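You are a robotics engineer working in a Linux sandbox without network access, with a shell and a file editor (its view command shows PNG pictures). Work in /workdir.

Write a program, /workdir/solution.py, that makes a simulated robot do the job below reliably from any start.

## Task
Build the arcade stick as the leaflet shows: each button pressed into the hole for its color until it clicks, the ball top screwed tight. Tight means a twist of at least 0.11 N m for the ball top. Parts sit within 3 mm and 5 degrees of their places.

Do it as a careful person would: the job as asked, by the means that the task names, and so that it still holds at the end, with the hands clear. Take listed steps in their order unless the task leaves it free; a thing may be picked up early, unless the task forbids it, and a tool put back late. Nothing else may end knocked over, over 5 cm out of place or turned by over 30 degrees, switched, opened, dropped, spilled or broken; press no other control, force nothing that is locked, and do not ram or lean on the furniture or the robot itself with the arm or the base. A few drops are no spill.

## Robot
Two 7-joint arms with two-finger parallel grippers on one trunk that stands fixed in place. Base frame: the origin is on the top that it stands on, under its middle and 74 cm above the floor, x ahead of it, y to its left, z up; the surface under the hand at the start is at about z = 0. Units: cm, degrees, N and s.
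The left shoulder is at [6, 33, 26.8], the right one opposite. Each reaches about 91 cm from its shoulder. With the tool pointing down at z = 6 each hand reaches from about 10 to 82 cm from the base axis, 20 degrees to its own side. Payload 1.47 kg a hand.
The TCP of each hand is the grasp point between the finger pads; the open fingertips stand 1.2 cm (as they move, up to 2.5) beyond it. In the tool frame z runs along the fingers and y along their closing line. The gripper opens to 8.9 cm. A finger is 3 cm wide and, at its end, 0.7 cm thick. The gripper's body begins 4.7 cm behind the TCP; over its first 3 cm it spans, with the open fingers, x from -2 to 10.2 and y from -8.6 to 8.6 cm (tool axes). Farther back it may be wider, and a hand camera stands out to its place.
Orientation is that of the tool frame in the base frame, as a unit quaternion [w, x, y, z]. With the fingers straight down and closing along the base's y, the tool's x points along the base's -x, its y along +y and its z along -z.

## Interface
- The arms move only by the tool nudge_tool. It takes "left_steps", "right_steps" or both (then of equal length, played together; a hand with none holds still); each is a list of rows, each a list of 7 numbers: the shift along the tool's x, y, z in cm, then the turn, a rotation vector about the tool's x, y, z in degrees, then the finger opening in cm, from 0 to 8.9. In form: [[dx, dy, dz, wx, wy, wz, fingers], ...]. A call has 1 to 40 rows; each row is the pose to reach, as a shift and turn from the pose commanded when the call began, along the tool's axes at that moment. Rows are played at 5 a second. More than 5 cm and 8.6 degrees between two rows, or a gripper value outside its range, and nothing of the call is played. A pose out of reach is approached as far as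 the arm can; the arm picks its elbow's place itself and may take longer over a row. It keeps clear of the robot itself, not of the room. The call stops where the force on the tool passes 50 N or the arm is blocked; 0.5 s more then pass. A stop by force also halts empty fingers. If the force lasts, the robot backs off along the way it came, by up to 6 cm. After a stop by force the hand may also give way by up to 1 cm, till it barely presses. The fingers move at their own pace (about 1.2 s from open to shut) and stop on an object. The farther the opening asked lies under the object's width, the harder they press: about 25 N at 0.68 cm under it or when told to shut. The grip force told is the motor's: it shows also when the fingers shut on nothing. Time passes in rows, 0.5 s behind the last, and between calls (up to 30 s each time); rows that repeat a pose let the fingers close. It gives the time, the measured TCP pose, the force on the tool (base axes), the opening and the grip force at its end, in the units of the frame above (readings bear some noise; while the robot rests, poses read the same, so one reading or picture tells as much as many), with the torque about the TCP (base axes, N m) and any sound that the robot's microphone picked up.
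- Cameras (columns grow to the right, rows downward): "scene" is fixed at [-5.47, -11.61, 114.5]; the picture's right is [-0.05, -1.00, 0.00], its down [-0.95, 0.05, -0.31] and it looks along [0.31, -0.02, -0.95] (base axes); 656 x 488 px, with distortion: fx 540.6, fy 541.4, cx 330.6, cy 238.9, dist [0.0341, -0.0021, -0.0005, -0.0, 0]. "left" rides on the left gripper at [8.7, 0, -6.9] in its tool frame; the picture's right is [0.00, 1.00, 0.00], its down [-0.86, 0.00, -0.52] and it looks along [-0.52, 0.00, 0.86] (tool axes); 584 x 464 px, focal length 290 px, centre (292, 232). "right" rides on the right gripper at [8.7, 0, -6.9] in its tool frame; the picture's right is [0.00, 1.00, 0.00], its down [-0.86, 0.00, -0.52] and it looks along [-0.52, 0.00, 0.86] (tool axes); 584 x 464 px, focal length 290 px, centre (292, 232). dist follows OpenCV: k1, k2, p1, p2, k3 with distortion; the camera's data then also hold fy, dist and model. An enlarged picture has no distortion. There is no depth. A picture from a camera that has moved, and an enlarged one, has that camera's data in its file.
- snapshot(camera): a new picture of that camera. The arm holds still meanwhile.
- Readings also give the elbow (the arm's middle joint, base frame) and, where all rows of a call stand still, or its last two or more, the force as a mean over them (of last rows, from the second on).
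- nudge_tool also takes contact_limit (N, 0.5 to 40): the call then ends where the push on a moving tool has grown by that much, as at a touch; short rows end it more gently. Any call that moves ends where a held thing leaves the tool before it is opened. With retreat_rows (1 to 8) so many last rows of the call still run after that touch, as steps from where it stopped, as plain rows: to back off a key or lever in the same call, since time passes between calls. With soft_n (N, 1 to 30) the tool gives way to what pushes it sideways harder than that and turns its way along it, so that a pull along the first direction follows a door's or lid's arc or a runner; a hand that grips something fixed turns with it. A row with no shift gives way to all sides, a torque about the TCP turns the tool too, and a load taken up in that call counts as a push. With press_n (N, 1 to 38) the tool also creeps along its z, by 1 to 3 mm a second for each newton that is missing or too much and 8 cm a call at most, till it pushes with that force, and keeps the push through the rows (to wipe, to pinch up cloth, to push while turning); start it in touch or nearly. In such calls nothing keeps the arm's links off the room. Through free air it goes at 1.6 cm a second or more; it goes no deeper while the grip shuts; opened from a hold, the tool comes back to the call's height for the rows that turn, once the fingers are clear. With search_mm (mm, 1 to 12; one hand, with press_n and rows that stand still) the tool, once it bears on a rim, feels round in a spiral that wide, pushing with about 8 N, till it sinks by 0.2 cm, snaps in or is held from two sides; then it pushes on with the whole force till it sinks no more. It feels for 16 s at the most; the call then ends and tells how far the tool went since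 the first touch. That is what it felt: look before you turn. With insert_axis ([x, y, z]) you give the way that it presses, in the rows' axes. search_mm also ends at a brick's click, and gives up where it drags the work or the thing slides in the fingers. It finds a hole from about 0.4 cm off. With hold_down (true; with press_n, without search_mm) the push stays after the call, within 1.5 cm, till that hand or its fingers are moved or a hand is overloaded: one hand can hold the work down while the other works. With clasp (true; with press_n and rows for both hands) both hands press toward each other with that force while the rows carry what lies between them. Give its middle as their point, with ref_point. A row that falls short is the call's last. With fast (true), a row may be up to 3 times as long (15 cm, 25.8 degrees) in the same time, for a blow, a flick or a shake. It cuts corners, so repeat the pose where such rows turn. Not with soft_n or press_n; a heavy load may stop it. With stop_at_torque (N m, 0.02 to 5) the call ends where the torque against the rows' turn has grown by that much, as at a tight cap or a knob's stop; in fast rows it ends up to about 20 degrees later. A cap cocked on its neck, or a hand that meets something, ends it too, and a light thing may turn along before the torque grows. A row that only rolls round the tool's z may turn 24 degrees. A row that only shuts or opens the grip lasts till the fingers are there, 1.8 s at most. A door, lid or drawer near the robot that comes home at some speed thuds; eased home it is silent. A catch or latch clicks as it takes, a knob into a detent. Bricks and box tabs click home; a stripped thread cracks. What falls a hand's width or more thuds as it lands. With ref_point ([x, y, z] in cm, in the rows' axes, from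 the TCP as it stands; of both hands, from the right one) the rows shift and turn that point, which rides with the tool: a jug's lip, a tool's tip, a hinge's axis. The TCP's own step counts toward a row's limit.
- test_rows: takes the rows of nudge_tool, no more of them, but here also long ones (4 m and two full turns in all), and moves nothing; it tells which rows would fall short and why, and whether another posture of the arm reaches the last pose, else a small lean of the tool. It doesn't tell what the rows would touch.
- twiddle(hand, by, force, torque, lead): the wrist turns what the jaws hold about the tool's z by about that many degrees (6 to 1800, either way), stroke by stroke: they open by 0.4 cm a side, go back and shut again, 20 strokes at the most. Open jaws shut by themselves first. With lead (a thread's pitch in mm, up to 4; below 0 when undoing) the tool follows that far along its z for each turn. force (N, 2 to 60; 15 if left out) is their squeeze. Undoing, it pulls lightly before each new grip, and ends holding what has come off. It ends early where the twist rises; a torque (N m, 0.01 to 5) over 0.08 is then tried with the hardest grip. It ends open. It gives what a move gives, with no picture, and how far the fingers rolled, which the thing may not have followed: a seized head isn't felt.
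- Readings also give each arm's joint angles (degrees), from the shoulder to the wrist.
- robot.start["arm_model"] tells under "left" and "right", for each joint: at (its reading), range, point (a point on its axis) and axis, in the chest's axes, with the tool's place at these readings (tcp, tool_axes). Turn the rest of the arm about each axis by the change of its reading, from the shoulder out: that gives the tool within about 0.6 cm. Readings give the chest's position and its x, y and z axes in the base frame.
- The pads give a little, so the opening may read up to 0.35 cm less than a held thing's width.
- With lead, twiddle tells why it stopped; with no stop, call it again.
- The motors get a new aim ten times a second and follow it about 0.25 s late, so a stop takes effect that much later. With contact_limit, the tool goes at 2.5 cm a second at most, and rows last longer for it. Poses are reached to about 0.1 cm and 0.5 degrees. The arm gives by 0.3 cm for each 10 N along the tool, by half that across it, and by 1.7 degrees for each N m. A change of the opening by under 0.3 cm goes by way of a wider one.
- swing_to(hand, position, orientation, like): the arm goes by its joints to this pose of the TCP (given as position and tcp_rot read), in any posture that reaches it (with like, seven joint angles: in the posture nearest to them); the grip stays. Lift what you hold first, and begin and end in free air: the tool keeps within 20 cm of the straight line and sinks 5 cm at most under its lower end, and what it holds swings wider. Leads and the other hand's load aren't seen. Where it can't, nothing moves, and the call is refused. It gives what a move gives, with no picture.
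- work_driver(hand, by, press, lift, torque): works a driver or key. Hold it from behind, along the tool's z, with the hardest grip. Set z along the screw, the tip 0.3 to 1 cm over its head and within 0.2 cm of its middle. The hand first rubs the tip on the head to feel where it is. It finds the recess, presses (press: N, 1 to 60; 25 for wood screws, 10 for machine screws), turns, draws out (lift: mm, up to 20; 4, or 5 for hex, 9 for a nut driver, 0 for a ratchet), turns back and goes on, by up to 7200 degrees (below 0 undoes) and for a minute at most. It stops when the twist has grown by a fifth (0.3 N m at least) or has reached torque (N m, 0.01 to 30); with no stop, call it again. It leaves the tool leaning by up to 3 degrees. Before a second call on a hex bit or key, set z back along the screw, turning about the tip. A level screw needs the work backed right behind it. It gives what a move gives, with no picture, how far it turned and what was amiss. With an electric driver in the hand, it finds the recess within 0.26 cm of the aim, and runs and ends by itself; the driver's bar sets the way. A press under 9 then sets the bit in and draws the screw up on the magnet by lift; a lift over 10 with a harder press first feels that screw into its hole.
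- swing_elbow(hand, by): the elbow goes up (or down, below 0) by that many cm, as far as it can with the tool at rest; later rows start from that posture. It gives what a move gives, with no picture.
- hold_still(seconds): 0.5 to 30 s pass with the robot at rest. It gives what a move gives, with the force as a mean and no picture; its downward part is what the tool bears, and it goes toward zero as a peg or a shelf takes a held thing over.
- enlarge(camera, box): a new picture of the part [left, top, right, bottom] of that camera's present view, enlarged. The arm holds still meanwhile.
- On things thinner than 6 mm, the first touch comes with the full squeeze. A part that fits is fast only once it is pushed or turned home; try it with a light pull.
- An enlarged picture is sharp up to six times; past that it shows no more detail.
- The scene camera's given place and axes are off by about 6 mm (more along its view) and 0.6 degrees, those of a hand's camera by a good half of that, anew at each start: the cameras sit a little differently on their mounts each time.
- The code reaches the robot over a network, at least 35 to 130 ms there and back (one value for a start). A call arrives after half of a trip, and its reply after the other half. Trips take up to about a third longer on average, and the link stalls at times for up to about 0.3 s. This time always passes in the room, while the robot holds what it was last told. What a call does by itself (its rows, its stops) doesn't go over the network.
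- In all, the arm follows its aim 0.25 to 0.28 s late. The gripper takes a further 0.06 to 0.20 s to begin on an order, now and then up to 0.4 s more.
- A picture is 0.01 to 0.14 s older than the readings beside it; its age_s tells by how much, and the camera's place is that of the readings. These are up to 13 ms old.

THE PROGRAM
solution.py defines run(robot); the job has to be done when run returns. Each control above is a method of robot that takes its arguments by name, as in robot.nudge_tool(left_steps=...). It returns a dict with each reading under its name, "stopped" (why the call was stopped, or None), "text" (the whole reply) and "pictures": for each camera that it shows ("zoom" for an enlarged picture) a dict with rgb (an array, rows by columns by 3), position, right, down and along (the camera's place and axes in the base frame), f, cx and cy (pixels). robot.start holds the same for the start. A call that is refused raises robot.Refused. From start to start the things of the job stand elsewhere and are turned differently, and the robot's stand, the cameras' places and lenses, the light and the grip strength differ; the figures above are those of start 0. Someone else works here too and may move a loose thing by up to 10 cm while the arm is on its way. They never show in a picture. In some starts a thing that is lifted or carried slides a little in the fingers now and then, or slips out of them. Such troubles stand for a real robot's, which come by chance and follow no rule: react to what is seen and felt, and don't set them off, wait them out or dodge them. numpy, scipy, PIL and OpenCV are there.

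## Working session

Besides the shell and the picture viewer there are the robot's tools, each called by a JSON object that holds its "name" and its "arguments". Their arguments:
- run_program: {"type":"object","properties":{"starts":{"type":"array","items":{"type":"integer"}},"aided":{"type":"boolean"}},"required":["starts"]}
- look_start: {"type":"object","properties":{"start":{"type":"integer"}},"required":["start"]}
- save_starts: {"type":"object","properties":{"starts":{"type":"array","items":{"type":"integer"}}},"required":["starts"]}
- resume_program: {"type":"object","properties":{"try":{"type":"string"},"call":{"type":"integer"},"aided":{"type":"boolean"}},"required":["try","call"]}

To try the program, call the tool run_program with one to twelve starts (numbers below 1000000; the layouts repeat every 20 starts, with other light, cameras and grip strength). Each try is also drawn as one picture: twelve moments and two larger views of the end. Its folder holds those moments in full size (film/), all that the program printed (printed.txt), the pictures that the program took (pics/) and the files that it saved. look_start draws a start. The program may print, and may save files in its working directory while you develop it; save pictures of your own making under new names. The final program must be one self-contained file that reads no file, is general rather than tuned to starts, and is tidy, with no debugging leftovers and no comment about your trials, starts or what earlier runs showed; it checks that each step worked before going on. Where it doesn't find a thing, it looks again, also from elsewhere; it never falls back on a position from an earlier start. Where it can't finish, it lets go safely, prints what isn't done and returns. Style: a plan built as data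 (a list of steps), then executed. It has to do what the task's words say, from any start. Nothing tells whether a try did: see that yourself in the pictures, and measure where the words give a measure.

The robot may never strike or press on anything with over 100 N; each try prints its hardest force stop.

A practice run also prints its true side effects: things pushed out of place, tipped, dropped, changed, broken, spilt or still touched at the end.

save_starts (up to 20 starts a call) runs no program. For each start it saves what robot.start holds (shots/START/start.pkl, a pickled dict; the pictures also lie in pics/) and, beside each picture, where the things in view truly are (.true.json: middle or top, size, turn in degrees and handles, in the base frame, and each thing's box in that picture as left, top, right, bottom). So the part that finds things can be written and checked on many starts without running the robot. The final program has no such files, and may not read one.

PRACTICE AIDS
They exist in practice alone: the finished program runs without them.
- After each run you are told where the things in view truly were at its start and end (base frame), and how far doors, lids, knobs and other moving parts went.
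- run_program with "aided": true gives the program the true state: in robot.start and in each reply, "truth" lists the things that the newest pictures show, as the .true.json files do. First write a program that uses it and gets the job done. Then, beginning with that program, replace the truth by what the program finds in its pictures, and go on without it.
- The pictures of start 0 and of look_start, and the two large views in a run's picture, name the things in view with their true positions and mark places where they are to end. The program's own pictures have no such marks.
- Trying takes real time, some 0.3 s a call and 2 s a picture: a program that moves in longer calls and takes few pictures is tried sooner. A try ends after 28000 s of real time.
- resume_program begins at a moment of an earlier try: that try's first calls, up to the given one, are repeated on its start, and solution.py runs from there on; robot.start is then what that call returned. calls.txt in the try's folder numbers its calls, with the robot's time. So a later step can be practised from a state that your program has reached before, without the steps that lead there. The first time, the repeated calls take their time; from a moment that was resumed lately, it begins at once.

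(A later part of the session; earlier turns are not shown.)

{"name": "run_program", "arguments": {"starts": [103,113,101,112,123,133,100,107,110,115,116,118], "aided": true}}

```text
start 103: the program ran to its end; ended at 1186 s after 734 calls; force stops 0; side effects: none; picture: runs/021_start103/film.png
truly, at the start (base frame, cm): arcade stick case middle [31.5, 0.0, 4.7], turned -90.0 degrees; dust washer middle [31.5, 21.5, 1.9], turned -90.0 degrees; shaft cover middle [16.7, 15.0, 1.3], turned -135.0 degrees; ball top middle [43.7, 29.2, 1.7], turned -1.0 degrees; big teal button middle [23.9, -37.6, 2.3], turned -138.0 degrees; big orange button middle [15.4, 3.1, 1.4], turned -93.0 degrees; big yellow button middle [52.0, -24.1, 1.4], turned -124.0 degrees; big purple button middle [37.1, -46.9, 1.4], turned 60.0 degrees; big yellow button middle [24.6, -43.6, 1.4], turned -17.0 degrees; big purple button middle [49.2, -30.3, 1.4], turned -98.0 degrees; big teal button middle [37.7, -36.7, 2.3], turned -154.0 degrees; big orange button middle [31.5, -34.5, 2.3], turned -90.0 degrees; small white button middle [29.8, 43.0, 1.4], turned 86.0 degrees; small red button middle [16.3, 28.6, 1.4], turned 61.0 degrees; small green button middle [20.8, 43.8, 1.4], turned -75.0 degrees; small white button middle [19.0, 15.3, 1.3], turned 125.0 degrees
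truly, at the end (base frame, cm): arcade stick case middle [31.5, 0.0, 4.7], turned -90.0 degrees; dust washer middle [30.3, 8.5, 5.7], turned 77.0 degrees; shaft cover middle [30.3, 8.6, 7.1], turned -166.0 degrees; ball top middle [30.3, 8.5, 10.0], turned -94.0 degrees; big teal button middle [29.0, -7.2, 5.0], turned 11.0 degrees; big orange button middle [33.2, -3.3, 5.0], turned -86.0 degrees; big yellow button middle [33.2, -7.2, 5.0], turned -125.0 degrees; big purple button middle [32.6, -11.1, 5.0], turned 137.0 degrees; big yellow button middle [27.7, 0.6, 5.0], turned -131.0 degrees; big purple button middle [29.0, -3.3, 5.0], turned -20.0 degrees; big teal button middle [31.9, 0.6, 5.0], turned -94.0 degrees; big orange button middle [28.4, -11.1, 5.0], turned -60.0 degrees; small white button middle [38.2, -11.1, 5.0], turned 4.0 degrees; small red button middle [38.2, -3.3, 5.0], turned 3.0 degrees; small green button middle [38.2, -7.2, 5.0], turned 44.0 degrees; small white button middle [38.2, 0.6, 5.0], turned 125.0 degrees

start 113: the program ran to its end; ended at 1112 s after 673 calls; force stops 0; side effects: none; picture: runs/021_start113/film.png
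truly, at the start (base frame, cm): arcade stick case middle [31.5, -10.0, 4.7], turned -90.0 degrees; dust washer middle [31.5, 11.5, 1.9], turned -90.0 degrees; shaft cover middle [17.7, 19.3, 1.3], turned 101.0 degrees; ball top middle [19.0, 25.5, 1.7], turned 24.0 degrees; big orange button middle [16.7, -17.0, 1.4], turned 115.0 degrees; big yellow button middle [52.3, -37.1, 1.4], turned -8.0 degrees; big purple button middle [45.2, -37.5, 1.4], turned 23.0 degrees; big purple button middle [28.6, -57.1, 1.4], turned -43.0 degrees; big teal button middle [24.4, -50.1, 1.6], turned -3.0 degrees; big orange button middle [34.9, -43.2, 2.3], turned 4.0 degrees; small white button middle [55.0, 19.1, 1.4], turned 19.0 degrees; small red button middle [17.5, -1.8, 1.4], turned -14.0 degrees; small green button middle [16.2, -11.6, 1.4], turned -164.0 degrees; small white button middle [34.0, 34.4, 1.4], turned 104.0 degrees; big button board middle [31.5, -38.0, 0.5], turned -90.0 degrees; stick parts board middle [31.5, 18.0, 1.2], turned -90.0 degrees
truly, at the end (base frame, cm): arcade stick case middle [31.5, -10.0, 4.7], turned -90.0 degrees; dust washer middle [30.2, -1.5, 5.7], turned 77.0 degrees; shaft cover middle [30.3, -1.5, 7.1], turned 87.0 degrees; ball top middle [30.2, -1.5, 10.0], turned -77.0 degrees; big teal button middle [31.9, -9.4, 5.0], turned 57.0 degrees; big orange button middle [33.2, -13.3, 5.0], turned 71.0 degrees; big yellow button middle [27.7, -9.4, 5.0], turned -139.0 degrees; big purple button middle [29.0, -13.3, 5.0], turned 26.0 degrees; big yellow button middle [33.2, -17.2, 5.0], turned 23.0 degrees; big purple button middle [32.6, -21.1, 5.0], turned 63.0 degrees; big teal button middle [29.0, -17.2, 5.0], turned -163.0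 degrees; big orange button middle [28.4, -21.1, 5.0], turned 35.0 degrees; small white button middle [38.2, -9.4, 5.0], turned -174.0 degrees; small red button middle [38.2, -13.3, 5.0], turned -28.0 degrees; small green button middle [38.2, -17.2, 5.0], turned -61.0 degrees; small white button middle [38.2, -21.1, 5.0], turned 117.0 degrees

start 101: the program ran to its end; ended at 1216 s after 766 calls; force stops 0; side effects: none; picture: runs/021_start101/film.png
truly, at the start (base frame, cm): arcade stick case middle [26.5, -15.0, 4.7], turned -90.0 degrees; shaft cover middle [38.3, 12.7, 0.7], turned -91.0 degrees; ball top middle [12.4, 1.5, 1.7], turned -155.0 degrees; big teal button middle [26.5, -43.0, 2.3], turned -90.0 degrees; big yellow button middle [36.2, -54.4, 1.8], turned 35.0 degrees; big purple button middle [42.6, -55.6, 1.4], turned -142.0 degrees; big yellow button middle [38.0, -45.9, 1.8], turned 98.0 degrees; big purple button middle [8.1, -58.0, 1.4], turned 165.0 degrees; big teal button middle [8.4, -44.7, 1.4], turned 146.0 degrees; big orange button middle [27.8, -56.1, 1.6], turned 176.0 degrees; small white button middle [8.4, 11.2, 1.4], turned -96.0 degrees; small white button middle [41.8, 18.2, 1.4], turned 99.0 degrees; leaflet middle [54.2, -15.2, 13.3], turned -85.0 degrees; blue dish towel middle [53.6, 23.5, 1.9], its own corners [[55.6, 39.3, 0.1], [60.3, 27.3, 0.1], [61.0, 12.5, 0.1], [57.7, 15.2, 1.3]], 24% lying open; big button board middle [26.5, -43.0, 0.5], turned -90.0 degrees; stick parts board middle [26.5, 13.0, 1.2], turned -90.0 degrees
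truly, at the end (base frame, cm): arcade stick case middle [26.5, -15.0, 4.7], turned -90.0 degrees; dust washer middle [25.3, -6.5, 5.7], turned -151.0 degrees; shaft cover middle [25.3, -6.5, 7.1], turned -7.0 degrees; ball top middle [25.3, -6.5, 10.0], turned 45.0 degrees; big teal button middle [26.9, -14.4, 5.0], turned -75.0 degrees; big orange button middle [23.4, -26.1, 5.0], turned -124.0 degrees; big yellow button middle [22.7, -14.4, 5.0], turned 77.0 degrees; big purple button middle [27.6, -26.1, 5.0], turned -86.0 degrees; big yellow button middle [28.2, -22.2, 5.0], turned -168.0 degrees; big purple button middle [24.0, -18.3, 5.0], turned -177.0 degrees; big teal button middle [24.0, -22.2, 5.0], turned -51.0 degrees; big orange button middle [28.2, -18.3, 5.0], turned -146.0 degrees; small white button middle [33.2, -26.1, 5.0], turned -36.0 degrees; small red button middle [33.2, -18.3, 5.0], turned -180.0 degrees; small green button middle [33.2, -22.2, 5.0], turned -64.0 degrees; small white button middle [33.2, -14.4, 5.0], turned -125.0 degrees

start 112: the program ran to its end; ended at 1122 s after 744 calls; force stops 0; side effects: none; picture: runs/021_start112/film.png
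truly, at the start (base frame, cm): arcade stick case middle [31.5, 0.0, 4.7], turned -90.0 degrees; dust washer middle [31.5, 21.5, 1.9], turned -90.0 degrees; shaft cover middle [19.9, 21.3, 0.7], turned -87.0 degrees; ball top middle [16.9, 33.1, 1.7], turned 47.0 degrees; big teal button middle [33.1, -46.3, 1.4], turned -109.0 degrees; big orange button middle [40.3, -43.3, 1.4], turned -141.0 degrees; big yellow button middle [15.6, -4.8, 1.4], turned -82.0 degrees; big purple button middle [39.0, -23.5, 2.3], turned 117.0 degrees; big yellow button middle [25.3, -45.6, 1.4], turned -95.0 degrees; big purple button middle [51.8, -27.2, 1.4], turned -164.0 degrees; big teal button middle [37.7, -32.0, 2.3], turned -20.0 degrees; big orange button middle [47.1, -39.5, 1.4], turned -40.0 degrees; small white button middle [15.7, 6.4, 1.4], turned -70.0 degrees; small red button middle [46.5, 32.1, 1.4], turned -39.0 degrees; small green button middle [14.5, 22.3, 1.4], turned -8.0 degrees; blue dish towel middle [58.9, 39.0, 2.2], its own corners [[60.6, 54.3, 0.1], [65.3, 42.2, 0.1], [66.3, 27.6, 0.7], [64.2, 32.8, 3.4]], 21% lying open
truly, at the end (base frame, cm): arcade stick case middle [31.5, 0.0, 4.7], turned -90.0 degrees; dust washer middle [30.2, 8.5, 5.7], turned 76.0 degrees; shaft cover middle [30.3, 8.5, 7.1], turned 149.0 degrees; ball top middle [30.3, 8.5, 10.0], turned -46.0 degrees; big teal button middle [31.9, 0.6, 5.0], turned 23.0 degrees; big orange button middle [28.4, -11.1, 5.0], turned -124.0 degrees; big yellow button middle [33.2, -7.2, 5.0], turned -84.0 degrees; big purple button middle [29.0, -3.3, 5.0], turned 117.0 degrees; big yellow button middle [27.7, 0.6, 5.0], turned -139.0 degrees; big purple button middle [32.6, -11.1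, 5.0], turned -120.0 degrees; big teal button middle [29.0, -7.2, 5.0], turned 125.0 degrees; big orange button middle [33.2, -3.3, 5.0], turned 19.0 degrees; small white button middle [38.2, -11.1, 5.0], turned -116.0 degrees; small red button middle [38.2, -3.3, 5.0], turned -65.0 degrees; small green button middle [38.2, -7.2, 5.0], turned 130.0 degrees; small white button middle [38.2, 0.6, 5.0], turned -108.0 degrees

start 123: the program ran to its end; ended at 1076 s after 638 calls; force stops 0; side effects: none; picture: runs/021_start123/film.png
truly, at the start (base frame, cm): arcade stick case middle [31.5, 0.0, 4.7], turned -90.0 degrees; dust washer middle [31.5, 21.5, 1.9], turned -90.0 degrees; shaft cover middle [16.7, 15.0, 1.3], turned -135.0 degrees; ball top middle [43.7, 29.2, 1.7], turned -1.0 degrees; big teal button middle [23.9, -37.6, 2.3], turned -138.0 degrees; big orange button middle [15.4, 3.1, 1.4], turned -93.0 degrees; big yellow button middle [52.0, -24.1, 1.4], turned -124.0 degrees; big purple button middle [37.1, -46.9, 1.4], turned 60.0 degrees; big yellow button middle [24.6, -43.6, 1.4], turned -17.0 degrees; big purple button middle [49.2, -30.3, 1.4], turned -98.0 degrees; big teal button middle [37.7, -36.7, 2.3], turned -154.0 degrees; big orange button middle [31.5, -34.5, 2.3], turned -90.0 degrees; small white button middle [29.8, 43.0, 1.4], turned 86.0 degrees; small red button middle [16.3, 28.6, 1.4], turned 61.0 degrees; small green button middle [20.8, 43.8, 1.4], turned -75.0 degrees; small white button middle [19.0, 15.3, 1.3], turned 125.0 degrees
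truly, at the end (base frame, cm): arcade stick case middle [31.5, 0.0, 4.7], turned -90.0 degrees; dust washer middle [30.3, 8.5, 5.7], turned 87.0 degrees; shaft cover middle [30.3, 8.5, 7.1], turned -161.0 degrees; ball top middle [30.3, 8.5, 10.0], turned -68.0 degrees; big teal button middle [29.0, -7.2, 5.0], turned -17.0 degrees; big orange button middle [28.4, -11.1, 5.0], turned -107.0 degrees; big yellow button middle [33.2, -7.2, 5.0], turned 41.0 degrees; big purple button middle [32.6, -11.1, 5.0], turned 138.0 degrees; big yellow button middle [27.7, 0.6, 5.0], turned -124.0 degrees; big purple button middle [29.0, -3.3, 5.0], turned -20.0 degrees; big teal button middle [31.9, 0.6, 5.0], turned -140.0 degrees; big orange button middle [33.2, -3.3, 5.0], turned -28.0 degrees; small white button middle [38.2, -11.1, 5.0], turned -33.0 degrees; small red button middle [38.2, -3.3, 5.0], turned 2.0 degrees; small green button middle [38.2, -7.2, 5.0], turned 45.0 degrees; small white button middle [38.2, 0.6, 5.0], turned 169.0 degrees

start 133: the program ran to its end; ended at 1080 s after 646 calls; force stops 0; side effects: none; picture: runs/021_start133/film.png
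truly, at the start (base frame, cm): arcade stick case middle [31.5, -10.0, 4.7], turned -90.0 degrees; dust washer middle [31.5, 11.5, 1.9], turned -90.0 degrees; shaft cover middle [17.7, 19.3, 1.3], turned 101.0 degrees; ball top middle [19.0, 25.5, 1.7], turned 24.0 degrees; big orange button middle [16.7, -17.0, 1.4], turned 115.0 degrees; big yellow button middle [52.3, -37.1, 1.4], turned -8.0 degrees; big purple button middle [45.2, -37.5, 1.4], turned 23.0 degrees; big purple button middle [28.6, -57.1, 1.4], turned -43.0 degrees; big teal button middle [24.4, -50.1, 1.6], turned -3.0 degrees; big orange button middle [34.9, -43.2, 2.3], turned 4.0 degrees; small white button middle [55.0, 19.1, 1.4], turned 19.0 degrees; small red button middle [17.5, -1.8, 1.4], turned -14.0 degrees; small green button middle [16.2, -11.6, 1.4], turned -164.0 degrees; small white button middle [34.0, 34.4, 1.4], turned 104.0 degrees; leaflet middle [57.9, -8.3, 13.3], turned -90.0 degrees; stick parts board middle [31.5, 18.0, 1.2], turned -90.0 degrees
truly, at the end (base frame, cm): arcade stick case middle [31.5, -10.0, 4.7], turned -90.0 degrees; dust washer middle [30.3, -1.5, 5.7], turned 86.0 degrees; shaft cover middle [30.3, -1.5, 7.1], turned 74.0 degrees; ball top middle [30.3, -1.5, 10.0], turned -57.0 degrees; big teal button middle [31.9, -9.4, 5.0], turned 56.0 degrees; big orange button middle [33.2, -13.3, 5.0], turned 72.0 degrees; big yellow button middle [27.7, -9.4, 5.0], turned -138.0 degrees; big purple button middle [29.0, -13.3, 5.0], turned -10.0 degrees; big yellow button middle [33.2, -17.2, 5.0], turned -26.0 degrees; big purple button middle [32.6, -21.1, 5.0], turned 62.0 degrees; big teal button middle [29.0, -17.2, 5.0], turned 143.0 degrees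; big orange button middle [28.4, -21.1, 5.0], turned 62.0 degrees; small white button middle [38.2, -9.4, 5.0], turned -172.0 degrees; small red button middle [38.2, -13.3, 5.0], turned -29.0 degrees; small green button middle [38.2, -17.2, 5.0], turned -59.0 degrees; small white button middle [38.2, -21.1, 5.0], turned 116.0 degrees

start 100: the program ran to its end; ended at 1156 s after 670 calls; force stops 0; side effects: none; picture: runs/021_start100/film.png
truly, at the start (base frame, cm): arcade stick case middle [26.5, -15.0, 4.7], turned -90.0 degrees; ball top middle [26.0, 26.4, 1.7], turned 122.0 degrees; big teal button middle [45.7, -43.5, 1.4], turned 111.0 degrees; big orange button middle [32.3, -43.4, 2.3], turned 36.0 degrees; big yellow button middle [30.8, -56.5, 1.4], turned -75.0 degrees; big purple button middle [38.2, -43.1, 1.4], turned -116.0 degrees; big yellow button middle [25.3, -47.9, 2.3], turned -46.0 degrees; big purple button middle [39.0, -59.4, 1.4], turned -97.0 degrees; big teal button middle [7.1, -44.9, 1.4], turned -65.0 degrees; big orange button middle [24.6, -58.8, 1.4], turned -106.0 degrees; small white button middle [38.6, 2.3, 1.3], turned -117.0 degrees; small red button middle [39.4, -2.8, 1.4], turned -77.0 degrees; small white button middle [38.5, 13.6, 1.4], turned 125.0 degrees; leaflet middle [53.5, -13.2, 13.3], turned -88.0 degrees; blue dish towel middle [53.6, 23.5, 1.9], its own corners [[55.6, 39.3, 0.1], [60.3, 27.2, 0.1], [61.0, 12.5, 0.1], [57.7, 15.2, 1.3]], 24% lying open; stick parts board middle [26.5, 13.0, 1.2], turned -90.0 degrees
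truly, at the end (base frame, cm): arcade stick case middle [26.5, -15.0, 4.7], turned -90.0 degrees; dust washer middle [25.3, -6.5, 5.7], turned 166.0 degrees; shaft cover middle [25.3, -6.4, 7.1], turned 23.0 degrees; ball top middle [25.3, -6.5, 10.0], turned 65.0 degrees; big teal button middle [26.9, -14.4, 5.0], turned 170.0 degrees; big orange button middle [23.4, -26.1, 5.0], turned 54.0 degrees; big yellow button middle [28.2, -22.2, 5.0], turned -32.0 degrees; big purple button middle [24.0, -18.3, 5.0], turned -115.0 degrees; big yellow button middle [22.7, -14.4, 5.0], turned -88.0 degrees; big purple button middle [27.6, -26.1, 5.0], turned -7.0 degrees; big teal button middle [24.0, -22.2, 5.0], turned 57.0 degrees; big orange button middle [28.2, -18.3, 5.0], turned -12.0 degrees; small white button middle [33.2, -14.4, 5.0], turned 132.0 degrees; small red button middle [33.2, -18.3, 5.0], turned -79.0 degrees; small green button middle [33.2, -22.2, 5.0], turned -79.0 degrees; small white button middle [33.2, -26.1, 5.0], turned 63.0 degrees

start 107: the program ran to its end; ended at 1008 s after 591 calls; force stops 0; side effects: none; picture: runs/021_start107/film.png
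truly, at the start (base frame, cm): arcade stick case middle [31.5, -20.0, 4.7], turned -90.0 degrees; dust washer middle [31.5, 1.5, 1.9], turned -90.0 degrees; shaft cover middle [45.0, -1.6, 1.3], turned 79.0 degrees; ball top middle [18.4, 4.9, 1.7], turned -143.0 degrees; big orange button middle [12.2, -49.2, 1.4], turned 68.0 degrees; big yellow button middle [35.8, -57.2, 2.3], turned -14.0 degrees; big purple button middle [43.4, -44.6, 1.4], turned -103.0 degrees; big yellow button middle [16.4, -17.4, 1.4], turned -119.0 degrees; big purple button middle [45.4, -55.7, 1.4], turned 76.0 degrees; big teal button middle [34.4, -64.5, 1.4], turned 130.0 degrees; big orange button middle [18.6, -63.0, 1.4], turned -161.0 degrees; small white button middle [44.4, 6.9, 1.4], turned 34.0 degrees; small red button middle [44.8, -6.4, 1.4], turned -170.0 degrees; small green button middle [11.4, 10.4, 1.4], turned -102.0 degrees; small white button middle [16.1, 20.2, 1.4], turned 50.0 degrees; leaflet middle [58.2, -12.0, 13.3], turned -91.0 degrees
truly, at the end (base frame, cm): arcade stick case middle [31.5, -20.0, 4.7], turned -90.0 degrees; dust washer middle [30.3, -11.5, 5.7], turned 31.0 degrees; shaft cover middle [30.3, -11.5, 7.1], turned 67.0 degrees; ball top middle [30.3, -11.5, 10.0], turned -49.0 degrees; big teal button middle [31.9, -19.4, 5.0], turned 83.0 degrees; big orange button middle [28.4, -31.1, 5.0], turned -176.0 degrees; big yellow button middle [33.2, -27.2, 5.0], turned 31.0 degrees; big purple button middle [29.0, -23.3, 5.0], turned -118.0 degrees; big yellow button middle [27.7, -19.4, 5.0], turned 107.0 degrees; big purple button middle [32.6, -31.1, 5.0], turned -43.0 degrees; big teal button middle [29.0, -27.2, 5.0], turned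 -141.0 degrees; big orange button middle [33.2, -23.3, 5.0], turned -129.0 degrees; small white button middle [38.2, -31.1, 5.0], turned 139.0 degrees; small red button middle [38.2, -23.3, 5.0], turned 147.0 degrees; small green button middle [38.2, -27.2, 5.0], turned -119.0 degrees; small white button middle [38.2, -19.4, 5.0], turned -93.0 degrees

start 110: the program ran to its end; ended at 1068 s after 617 calls; force stops 0; side effects: none; picture: runs/021_start110/film.png
truly, at the start (base frame, cm): arcade stick case middle [31.5, -10.0, 4.7], turned -90.0 degrees; dust washer middle [31.5, 11.5, 1.9], turned -90.0 degrees; shaft cover middle [52.1, 18.8, 1.3], turned 72.0 degrees; ball top middle [45.4, 15.9, 1.7], turned 11.0 degrees; big teal button middle [11.2, -42.6, 1.4], turned -88.0 degrees; big orange button middle [21.1, -54.7, 1.4], turned 138.0 degrees; big yellow button middle [40.4, -51.9, 1.4], turned -150.0 degrees; big purple button middle [15.7, -28.5, 1.4], turned -115.0 degrees; big yellow button middle [57.3, -40.1, 1.4], turned -35.0 degrees; big purple button middle [37.3, -42.9, 2.3], turned 47.0 degrees; big teal button middle [24.6, -44.0, 2.3], turned -158.0 degrees; big orange button middle [17.2, -19.7, 1.4], turned -122.0 degrees; small white button middle [24.1, 31.2, 1.4], turned -53.0 degrees; small red button middle [17.8, 23.4, 1.4], turned -132.0 degrees; small green button middle [10.4, 5.9, 1.4], turned 31.0 degrees; big button board middle [31.5, -38.0, 0.5], turned -90.0 degrees
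truly, at the end (base frame, cm): arcade stick case middle [31.5, -10.0, 4.7], turned -90.0 degrees; dust washer middle [30.3, -1.5, 5.7], turned 88.0 degrees; shaft cover middle [30.3, -1.5, 7.1], turned 26.0 degrees; ball top middle [30.3, -1.5, 10.0], turned -96.0 degrees; big teal button middle [29.0, -17.2, 5.0], turned 3.0 degrees; big orange button middle [28.4, -21.1, 5.0], turned -176.0 degrees; big yellow button middle [27.7, -9.4, 5.0], turned -75.0 degrees; big purple button middle [32.6, -21.1, 5.0], turned -39.0 degrees; big yellow button middle [33.2, -17.2, 5.0], turned 86.0 degrees; big purple button middle [29.0, -13.3, 5.0], turned 31.0 degrees; big teal button middle [31.9, -9.4, 5.0], turned -126.0 degrees; big orange button middle [33.2, -13.3, 5.0], turned -105.0 degrees; small white button middle [38.2, -9.4, 5.0], turned 109.0 degrees; small red button middle [38.2, -13.3, 5.0], turned 105.0 degrees; small green button middle [38.2, -17.2, 5.0], turned 86.0 degrees; small white button middle [38.2, -21.1, 5.0], turned 65.0 degrees

start 115: the program ran to its end; ended at 1061 s after 667 calls; force stops 0; side effects: none; picture: runs/021_start115/film.png
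truly, at the start (base frame, cm): arcade stick case middle [31.5, -20.0, 4.7], turned -90.0 degrees; dust washer middle [31.5, 1.5, 1.9], turned -90.0 degrees; shaft cover middle [8.8, 10.6, 1.3], turned 145.0 degrees; ball top middle [15.8, -10.1, 1.7], turned 141.0 degrees; big teal button middle [9.8, -52.4, 1.4], turned 144.0 degrees; big orange button middle [37.1, -60.2, 1.6], turned -180.0 degrees; big yellow button middle [37.2, -49.1, 2.3], turned -167.0 degrees; big purple button middle [11.1, -43.2, 1.4], turned 79.0 degrees; big yellow button middle [18.8, -65.7, 1.4], turned 104.0 degrees; big purple button middle [54.0, -46.0, 1.4], turned 130.0 degrees; big teal button middle [46.4, -51.8, 1.4], turned 20.0 degrees; big orange button middle [27.4, -57.8, 2.3], turned 29.0 degrees; small white button middle [17.3, 8.2, 1.4], turned 123.0 degrees; small red button middle [9.8, -5.9, 1.4], turned -53.0 degrees; small green button middle [17.2, -1.2, 1.4], turned 59.0 degrees; small white button middle [46.8, 6.5, 1.4], turned 108.0 degrees
truly, at the end (base frame, cm): arcade stick case middle [31.5, -20.0, 4.7], turned -90.0 degrees; dust washer middle [30.3, -11.5, 5.7], turned 62.0 degrees; shaft cover middle [30.3, -11.5, 7.1], turned 34.0 degrees; ball top middle [30.3, -11.5, 10.0], turned 178.0 degrees; big teal button middle [29.0, -27.2, 5.0], turned -62.0 degrees; big orange button middle [28.4, -31.1, 5.0], turned -94.0 degrees; big yellow button middle [33.2, -27.2, 5.0], turned -88.0 degrees; big purple button middle [29.0, -23.3, 5.0], turned 94.0 degrees; big yellow button middle [27.7, -19.4, 5.0], turned 64.0 degrees; big purple button middle [32.6, -31.1, 5.0], turned -10.0 degrees; big teal button middle [31.9, -19.4, 5.0], turned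 109.0 degrees; big orange button middle [33.2, -23.3, 5.0], turned 134.0 degrees; small white button middle [38.2, -31.1, 5.0], turned -117.0 degrees; small red button middle [38.2, -23.3, 5.0], turned -153.0 degrees; small green button middle [38.2, -27.2, 5.0], turned -56.0 degrees; small white button middle [38.2, -19.4, 5.0], turned -116.0 degrees

start 116: the program ran to its end; ended at 1225 s after 765 calls; force stops 0; side effects: none; picture: runs/021_start116/film.png
truly, at the start (base frame, cm): arcade stick case middle [31.5, 20.0, 4.7], turned -90.0 degrees; dust washer middle [32.3, 43.3, 1.9], turned -88.0 degrees; shaft cover middle [42.7, 36.9, 1.3], turned 24.0 degrees; ball top middle [52.2, 47.7, 1.7], turned 69.0 degrees; big teal button middle [9.4, -11.5, 1.4], turned 1.0 degrees; big orange button middle [16.0, 4.7, 1.4], turned 157.0 degrees; big yellow button middle [43.9, -5.3, 1.4], turned 177.0 degrees; big purple button middle [35.1, -14.7, 2.3], turned -6.0 degrees; big yellow button middle [15.7, -16.2, 1.4], turned 74.0 degrees; big purple button middle [41.5, -22.4, 1.4], turned -2.0 degrees; big teal button middle [59.3, -9.5, 1.4], turned 122.0 degrees; big orange button middle [37.1, -1.9, 2.3], turned 19.0 degrees; small white button middle [15.2, 57.9, 1.4], turned -51.0 degrees; small green button middle [17.4, 21.9, 1.4], turned 53.0 degrees; small white button middle [15.8, 50.3, 1.4], turned -25.0 degrees; stick parts board middle [32.1, 49.8, 1.2], turned -88.0 degrees
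truly, at the end (base frame, cm): arcade stick case middle [31.5, 20.0, 4.7], turned -90.0 degrees; dust washer middle [30.3, 28.5, 5.7], turned 169.0 degrees; shaft cover middle [30.3, 28.5, 7.1], turned 25.0 degrees; ball top middle [30.3, 28.5, 10.0], turned 92.0 degrees; big teal button middle [29.0, 12.8, 5.0], turned 79.0 degrees; big orange button middle [33.2, 16.7, 5.0], turned -63.0 degrees; big yellow button middle [33.2, 12.8, 5.0], turned -167.0 degrees; big purple button middle [32.6, 8.9, 5.0], turned 22.0 degrees; big yellow button middle [27.7, 20.6, 5.0], turned 62.0 degrees; big purple button middle [29.0, 16.7, 5.0], turned -64.0 degrees; big teal button middle [31.9, 20.6, 5.0], turned 149.0 degrees; big orange button middle [28.4, 8.9, 5.0], turned 15.0 degrees; small white button middle [38.2, 20.6, 5.0], turned -11.0 degrees; small red button middle [38.2, 16.7, 5.0], turned -19.0 degrees; small green button middle [38.2, 12.8, 5.0], turned -172.0 degrees; small white button middle [38.2, 8.9, 5.0], turned 9.0 degrees

start 118: the program ran to its end; ended at 1274 s after 778 calls; force stops 0; side effects: none; picture: runs/021_start118/film.png
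truly, at the start (base frame, cm): arcade stick case middle [31.5, 20.0, 4.7], turned -90.0 degrees; dust washer middle [31.5, 41.5, 1.9], turned -90.0 degrees; shaft cover middle [41.4, 36.2, 1.3], turned -16.0 degrees; ball top middle [44.0, 50.2, 1.7], turned 103.0 degrees; big teal button middle [40.1, -2.2, 2.3], turned 17.0 degrees; big orange button middle [9.6, 3.4, 1.4], turned -99.0 degrees; big yellow button middle [54.5, -7.0, 1.4], turned -19.0 degrees; big purple button middle [16.8, -7.4, 1.4], turned 78.0 degrees; big yellow button middle [32.5, -16.2, 2.3], turned -112.0 degrees; big purple button middle [45.9, -9.1, 1.4], turned -143.0 degrees; big teal button middle [39.8, -17.4, 2.3], turned 167.0 degrees; big orange button middle [13.2, -15.3, 1.4], turned 143.0 degrees; small red button middle [15.9, 36.3, 1.4], turned -90.0 degrees; small green button middle [44.7, 44.7, 1.3], turned 59.0 degrees; small white button middle [36.7, 62.2, 1.4], turned 2.0 degrees; leaflet middle [57.0, 20.0, 13.3], turned -90.0 degrees
truly, at the end (base frame, cm): arcade stick case middle [31.5, 20.0, 4.7], turned -90.0 degrees; dust washer middle [30.3, 28.5, 5.7], turned 100.0 degrees; shaft cover middle [30.3, 28.5, 7.1], turned -20.0 degrees; ball top middle [30.3, 28.5, 10.0], turned 9.0 degrees; big teal button middle [31.9, 20.6, 5.0], turned 79.0 degrees; big yellow button middle [27.7, 20.6, 5.0], turned 153.0 degrees; small white button middle [38.2, 20.6, 5.0], turned 12.0 degrees; small red button middle [38.2, 16.7, 5.0], turned 48.0 degrees; small green button middle [38.2, 12.8, 5.0], turned -108.0 degrees; small white button middle [38.2, 8.9, 5.0], turned -64.0 degrees
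```

```bash
cd /workdir; for d in runs/021_*; do echo "== $d $(grep -c refused $d/log.txt) refused"; grep -E ' ! |gone|round|down|END|test|Error|call ' $d/log.txt | grep -v -E 'None snap|torque asked' | cut -c1-110; done; python - <<'E'
import cv2,glob
f=sorted(glob.glob('/workdir/runs/021_start118/film/*.png'))[-1]; print(f)
im=cv2.imread('/workdir/runs/021_start118/film.png'); cv2.imwrite('/workdir/pics/a.png',im[600:])
E
```

```text
== runs/021_start100 0 refused
135/69   down [22.8 14.4  0.9] 22 lean 69 [ 0.04 -0.05 -0.  ] [-0.2  0.2  0.7] left [   7.8   28.4    2.   134
642/432   down [ 42.  -40.8   0. ] 0 lean -30 [-0.   -0.04  0.  ] [-0.5  0.3 -0.1] right [-27.3   9.8   0.9 14
753/490   down [ 32.4 -38.4   0.9] 0 lean 30 [ 0.1  -0.03  0.01] [0.1 0.7 2. ] left [ 72.5  54.3  -1.4  76.3 -
1156/670 END real 1685 cpu 152 
== runs/021_start101 13 refused
370/255   down [22.8 14.4  0.9] 6 lean 54 [ 0.06 -0.   -0.02] [ 0.3 -0.4  0.5] right [ 78.7  36.1   2.  150.1 
621/439   down [ 32.4 -38.4   0.9] 0 lean -30 [ 0.02  0.02 -0.05] [0.4 0.  0.1] right [-30.3  -7.4   0.2 162.4
717/502   down [25.2 14.4  0.9] 0 lean -30 [ 0.12 -0.01  0.02] [ 0.5  0.6 -0.5] left [ 26.6 -10.7  -1.8 166.1 
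831/592   ! it did not slide down the shaft 
912/659   down [44.4 12.   0. ] 22 lean 68 [ 0.05  0.05 -0.02] [0.4 0.3 0.3] left [  2.   54.2 -10.2 131.6 -78
1216/766 END real 1728 cpu 158 
== runs/021_start103 0 refused
150/77   down [ 37.2 -26.4   0.9] 6 lean 44 [ 0.03  0.01 -0.06] [-0.5 -0.2  0.8] left [ 63.3  41.    1.3 117.9
328/204     call swing_to stopped (left hand): the held thing left the tool; the commanded pose is now the mea
328/204   ! it slipped out of the fingers 
411/244   round [31.51  0.02 -0.  ] 0.98 0.88 [('red', array([73.22, 24.07,  1.4 ]), 1.0), ('white', array([37
876/601   ! it has shifted in the fingers 
879/609   ! it has shifted in the fingers 
883/617   ! it has shifted in the fingers 
887/625   ! it has shifted in the fingers 
890/633   ! it has shifted in the fingers 
892/638   ! it has shifted in the fingers 
895/643   ! it has shifted in the fingers 
1186/734 END real 1623 cpu 142 
== runs/021_start107 0 refused
1008/591 END real 1571 cpu 107 
== runs/021_start110 0 refused
615/409   down [ 32.4 -33.6   0.9] 0 lean -30 [-0.03  0.01 -0.05] [ 0.5 -0.5  1.1] right [-19.3 -11.   -1.  16
1068/617 END real 1548 cpu 129 
== runs/021_start112 8 refused
713/518   down [ 37.2 -26.4   0.9] 22 lean 76 [-0.02 -0.   -0.28] [-0.2  0.8 -0.8] right [ -15.2   46.8    1.1
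759/554   ! it has shifted in the fingers 
761/559   ! it has shifted in the fingers 
765/567   ! it has shifted in the fingers 
768/572   ! it has shifted in the fingers 
771/580   ! it has shifted in the fingers 
774/585   ! it has shifted in the fingers 
778/593   ! it has shifted in the fingers 
780/598   ! it has shifted in the fingers 
785/609   ! it has shifted in the fingers 
788/614   ! it has shifted in the fingers 
791/622   ! it has shifted in the fingers 
807/635   down [ 32.4 -21.6   0.9] 0 lean 1 [-0.08 -0.08 -0.04] [-0.1 -0.5  1.1] right [ 23.1 -12.4  -0.1 166.
1122/744 END real 1598 cpu 133 
== runs/021_start113 6 refused
413/269   down [ 32.4 -33.6   0.9] 0 lean -30 [-0.01  0.01 -0.06] [-0.2  1.   0.1] right [-15.6   3.6   1.9 14
631/437   down [ 46.8 -36.    0. ] 0 lean 59 [ 0.07 -0.03 -0.05] [0.3 1.3 0.1] right [  8.9  46.8  -0.9 162.3 
802/565   ! it has shifted in the fingers 
805/570   ! it has shifted in the fingers 
809/578   ! it has shifted in the fingers 
812/583   ! it has shifted in the fingers 
1112/673 END real 1569 cpu 122 
== runs/021_start115 10 refused
539/380   down [ 32.4 -43.2   0.9] 0 lean -30 [-0.02  0.07 -0.  ] [-0.9  0.2  0.6] right [-34.3   5.   -0.5 14
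672/491   down [ 46.8 -50.4   0. ] 0 lean 58 [ 0.05  0.03 -0.01] [-0.6  0.4  0.9] right [-30.9  44.3  -0.5 157
1061/667 END real 1550 cpu 120 
== runs/021_start116 28 refused
171/92   ! it has moved 
188/104   gone red [16.45 43.35  1.4 ] 
419/269     call swing_to stopped (left hand): the held thing left the tool; the commanded pose is now the mea
419/269   ! it slipped out of the fingers 
507/307   round [31.59 20.04 -0.  ] 0.92 0.88 [('orange', array([22.13, -7.39,  2.3 ]), 3.0), ('white', array(
547/337   down [27.6 50.4  0.9] 95 lean 45 [ 0.02 -0.   -0.15] [ 0.3 -0.3  1.9] right [75.7 74.8 -0.4 50.6  0.
599/377   down [42.  62.4  0. ] 0 lean 58 [ 0.13 -0.02 -0.1 ] [ 0.5 -0.9  0.8] left [-17.8  42.3  -0.8 151.4  
1225/765 END real 1724 cpu 147 
== runs/021_start118 16 refused
192/97   ! it has moved 
219/112   gone red [15.95 36.26  1.42] 
315/190   down [25.2 -7.2  0.9] 12 lean 58 [ 0.13  0.03 -0.08] [ 0.2 -0.1  1.2] left [  36.8   32.1    2.9  11
513/338   ! it slipped out of the fingers 
596/377   round [31.46 19.96  0.  ] 0.98 0.96 [('yellow', array([55.44, -9.75,  1.4 ]), 3.0), ('white', array(
638/408   down [32.4 -2.4  0.9] 0 lean 60 [-0.    0.01 -0.08] [ 0.1 -0.3  1.2] right [ 33.9  45.5   1.1 163.5 
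1002/682   ! it has shifted in the fingers 
1005/687   ! it has shifted in the fingers 
1010/695   ! it has shifted in the fingers 
1274/778 END real 1709 cpu 157 
== runs/021_start123 0 refused
149/77   down [ 37.2 -26.4   0.9] 6 lean 44 [ 0.03 -0.07 -0.08] [0.3 0.9 0.5] left [ 65.   41.   -0.5 117.6   
1076/638 END real 1528 cpu 125 
== runs/021_start133 4 refused
412/274   down [ 32.4 -31.2   0.9] 0 lean -30 [-0.08 -0.08 -0.05] [0.9 0.  1.1] right [-11.5   3.4   1.6 148.3
625/437   down [ 46.8 -36.    0. ] 0 lean 57 [ 0.07 -0.08 -0.05] [ 0.2 -0.4  0.6] right [  8.7  44.4  -0.5 163
1080/646 END real 1604 cpu 120 
/workdir/runs/021_start118/film/11_1274s.png
```

View /workdir/pics/a.png

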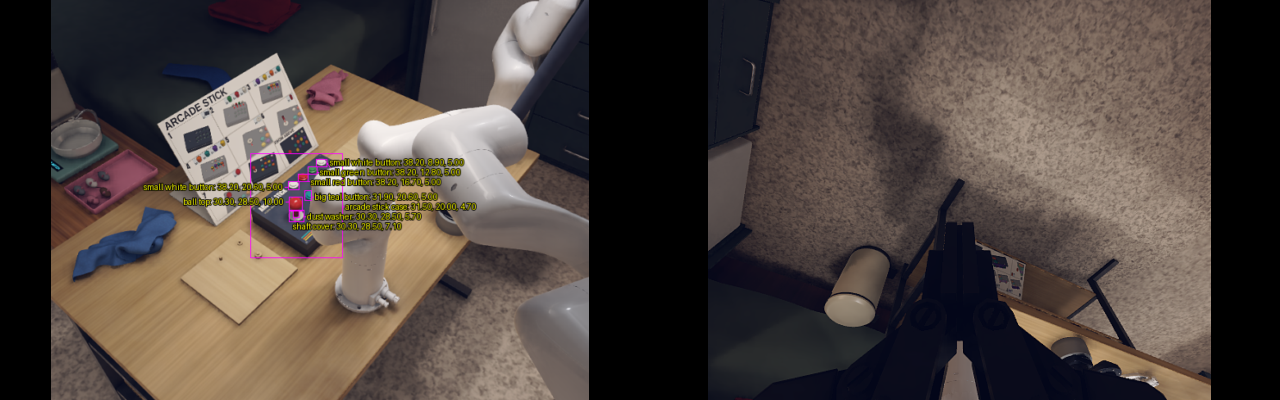

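```bash
cd /workdir && wc -l src/*.py && grep -B8 -A4 shifted runs/021_start112/log.txt | head -150
```

```text
   92 src/a_head.py
  131 src/b_kin.py
  180 src/c_robot.py
   49 src/d_colour.py
  176 src/e_edges.py
   98 src/f_kit.py
  161 src/g_parts.py
  190 src/h_room.py
  259 src/i_plan.py
  549 src/j_job.py
 1885 total
745/543   case [0.04 0.02 0.  ] 0.77 
745/544   load [-0.18 -0.03  0.08] 0.9 0.77 0.79 1.41 tilt 1 ERR [0.02 0.01 0.01] shaft cover T1 #60
751/546   lead 3.0 1.3 True [ 0.01  0.03 -1.3 ] [ 56.4  10.9   3.6 123.2  -2.   46.5 121.4] 
752/548   case [ 0.05  0.06 -0.01] 0.76 
752/549   load [-0.19 -0.06  0.08] 0.7 0.73 0.77 1.41 tilt 0 ERR [-0.02  0.03 -0.01] shaft cover T1 #61
758/551   lead 3.0 1.28 True [ 0.    0.04 -1.28] [ 56.2  10.9   3.8 123.2  -2.1  46.5 121.4] 
759/553   case [0.06 0.04 0.01] 0.79 
759/554   load [-0.77 -0.06  0.63] -11.8 0.65 0.8 1.41 tilt 12 ERR [-0.21  0.5  -0.5 ] shaft cover T1 #62
759/554   ! it has shifted in the fingers 
761/558   case [0.05 0.04 0.02] 0.75 
761/559   load [-0.11 -0.03  0.02] 0.7 0.7 0.71 1.41 tilt 13 ERR [ 0.   -0.01  0.04] shaft cover T12 #63
761/559   ! it has shifted in the fingers 
764/563   case [0.03 0.05 0.01] 0.75 
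764/564   load [-0.14  0.02 -0.05] 1.3 0.7 0.75 1.41 tilt 1 ERR [ 0.08 -0.06  0.18] shaft cover T1 #64
765/566   case [ 0.06  0.06 -0.01] 0.78 
765/567   load [-0.78 -0.09  0.65] -11.6 0.64 0.79 1.41 tilt 13 ERR [-0.22  0.55 -0.49] shaft cover T1 #65
765/567   ! it has shifted in the fingers 
768/571   case [0.05 0.05 0.01] 0.74 
768/572   load [-0.12 -0.04 -0.02] 1.0 0.73 0.71 1.41 tilt 13 ERR [ 0.09 -0.08  0.06] shaft cover T12 #66
768/572   ! it has shifted in the fingers 
770/576   case [0.03 0.05 0.02] 0.75 
770/577   load [-0.15 -0.04  0.02] 0.9 0.74 0.78 1.41 tilt 0 ERR [-0.01  0.01  0.05] shaft cover T1 #67
771/579   case [0.03 0.05 0.02] 0.76 
771/580   load [-0.8  -0.03  0.54] -11.5 0.7 0.79 1.41 tilt 12 ERR [-0.25  0.5  -0.45] shaft cover T1 #68
771/580   ! it has shifted in the fingers 
774/584   case [0.04 0.05 0.01] 0.75 
774/585   load [-0.09 -0.05 -0.03] 0.8 0.64 0.68 1.41 tilt 12 ERR [ 0.03 -0.07  0.15] shaft cover T12 #69
774/585   ! it has shifted in the fingers 
776/589   case [0.04 0.03 0.  ] 0.75 
776/590   load [-0.29 -0.03  0.17] 0.5 0.65 0.79 1.41 tilt 0 ERR [-0.03  0.14 -0.06] shaft cover T1 #70
778/592   case [ 0.03  0.05 -0.01] 0.77 
778/593   load [-0.78 -0.03  0.62] -11.3 0.71 0.79 1.41 tilt 12 ERR [-0.27  0.49 -0.44] shaft cover T0 #71
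778/593   ! it has shifted in the fingers 
780/597   case [0.04 0.04 0.  ] 0.76 
780/598   load [-0.15 -0.05  0.03] 0.4 0.69 0.72 1.41 tilt 12 ERR [ 0.05 -0.04  0.11] shaft cover T11 #72
780/598   ! it has shifted in the fingers 
782/602   case [0.05 0.05 0.02] 0.75 
782/603   load [-0.53 -0.08  0.34] -4.4 0.67 0.77 1.41 tilt 5 ERR [-0.13  0.29 -0.26] shaft cover T1 #73
784/605   case [ 0.05  0.04 -0.01] 0.76 
784/606   load [-0.27 -0.03  0.2 ] 0.4 0.69 0.75 1.41 tilt 5 ERR [-0.02  0.15 -0.05] shaft cover T4 #74
785/608   case [0.05 0.06 0.  ] 0.79 
785/609   load [-0.81 -0.08  0.63] -11.7 0.71 0.84 1.41 tilt 12 ERR [-0.27  0.53 -0.53] shaft cover T0 #75
785/609   ! it has shifted in the fingers 
788/613   case [ 0.04  0.03 -0.01] 0.74 
788/614   load [-0.12 -0.05  0.01] 0.8 0.67 0.68 1.41 tilt 13 ERR [ 0.02 -0.05  0.08] shaft cover T12 #76
788/614   ! it has shifted in the fingers 
790/618   case [0.03 0.03 0.01] 0.73 
790/619   load [-0.18 -0.02  0.07] 0.7 0.72 0.77 1.41 tilt 0 ERR [ 0.03 -0.03  0.06] shaft cover T1 #77
791/621   case [ 0.05  0.04 -0.01] 0.78 
791/622   load [-0.8  -0.1   0.56] -11.7 0.69 0.82 1.41 tilt 12 ERR [-0.24  0.59 -0.42] shaft cover T1 #78
791/622   ! it has shifted in the fingers 
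797/628   load [-0.15 -0.02 -0.01] 1.0 0.73 0.76 1.41 tilt 13 ERR [ 0.02 -0.04  0.13] shaft cover T12 #79
801/633   load [-0.29 -0.07  0.18] 1.0 0.6 0.74 1.41 tilt 0 ERR [-0.05  0.13 -0.06] shaft cover T1 #80
807/635   down [ 32.4 -21.6   0.9] 0 lean 1 [-0.08 -0.08 -0.04] [-0.1 -0.5  1.1] right [ 23.1 -12.4  -0.1 166.5  -2.   25.3  70.1] 
810/637 shaft cover on the shaft 
```

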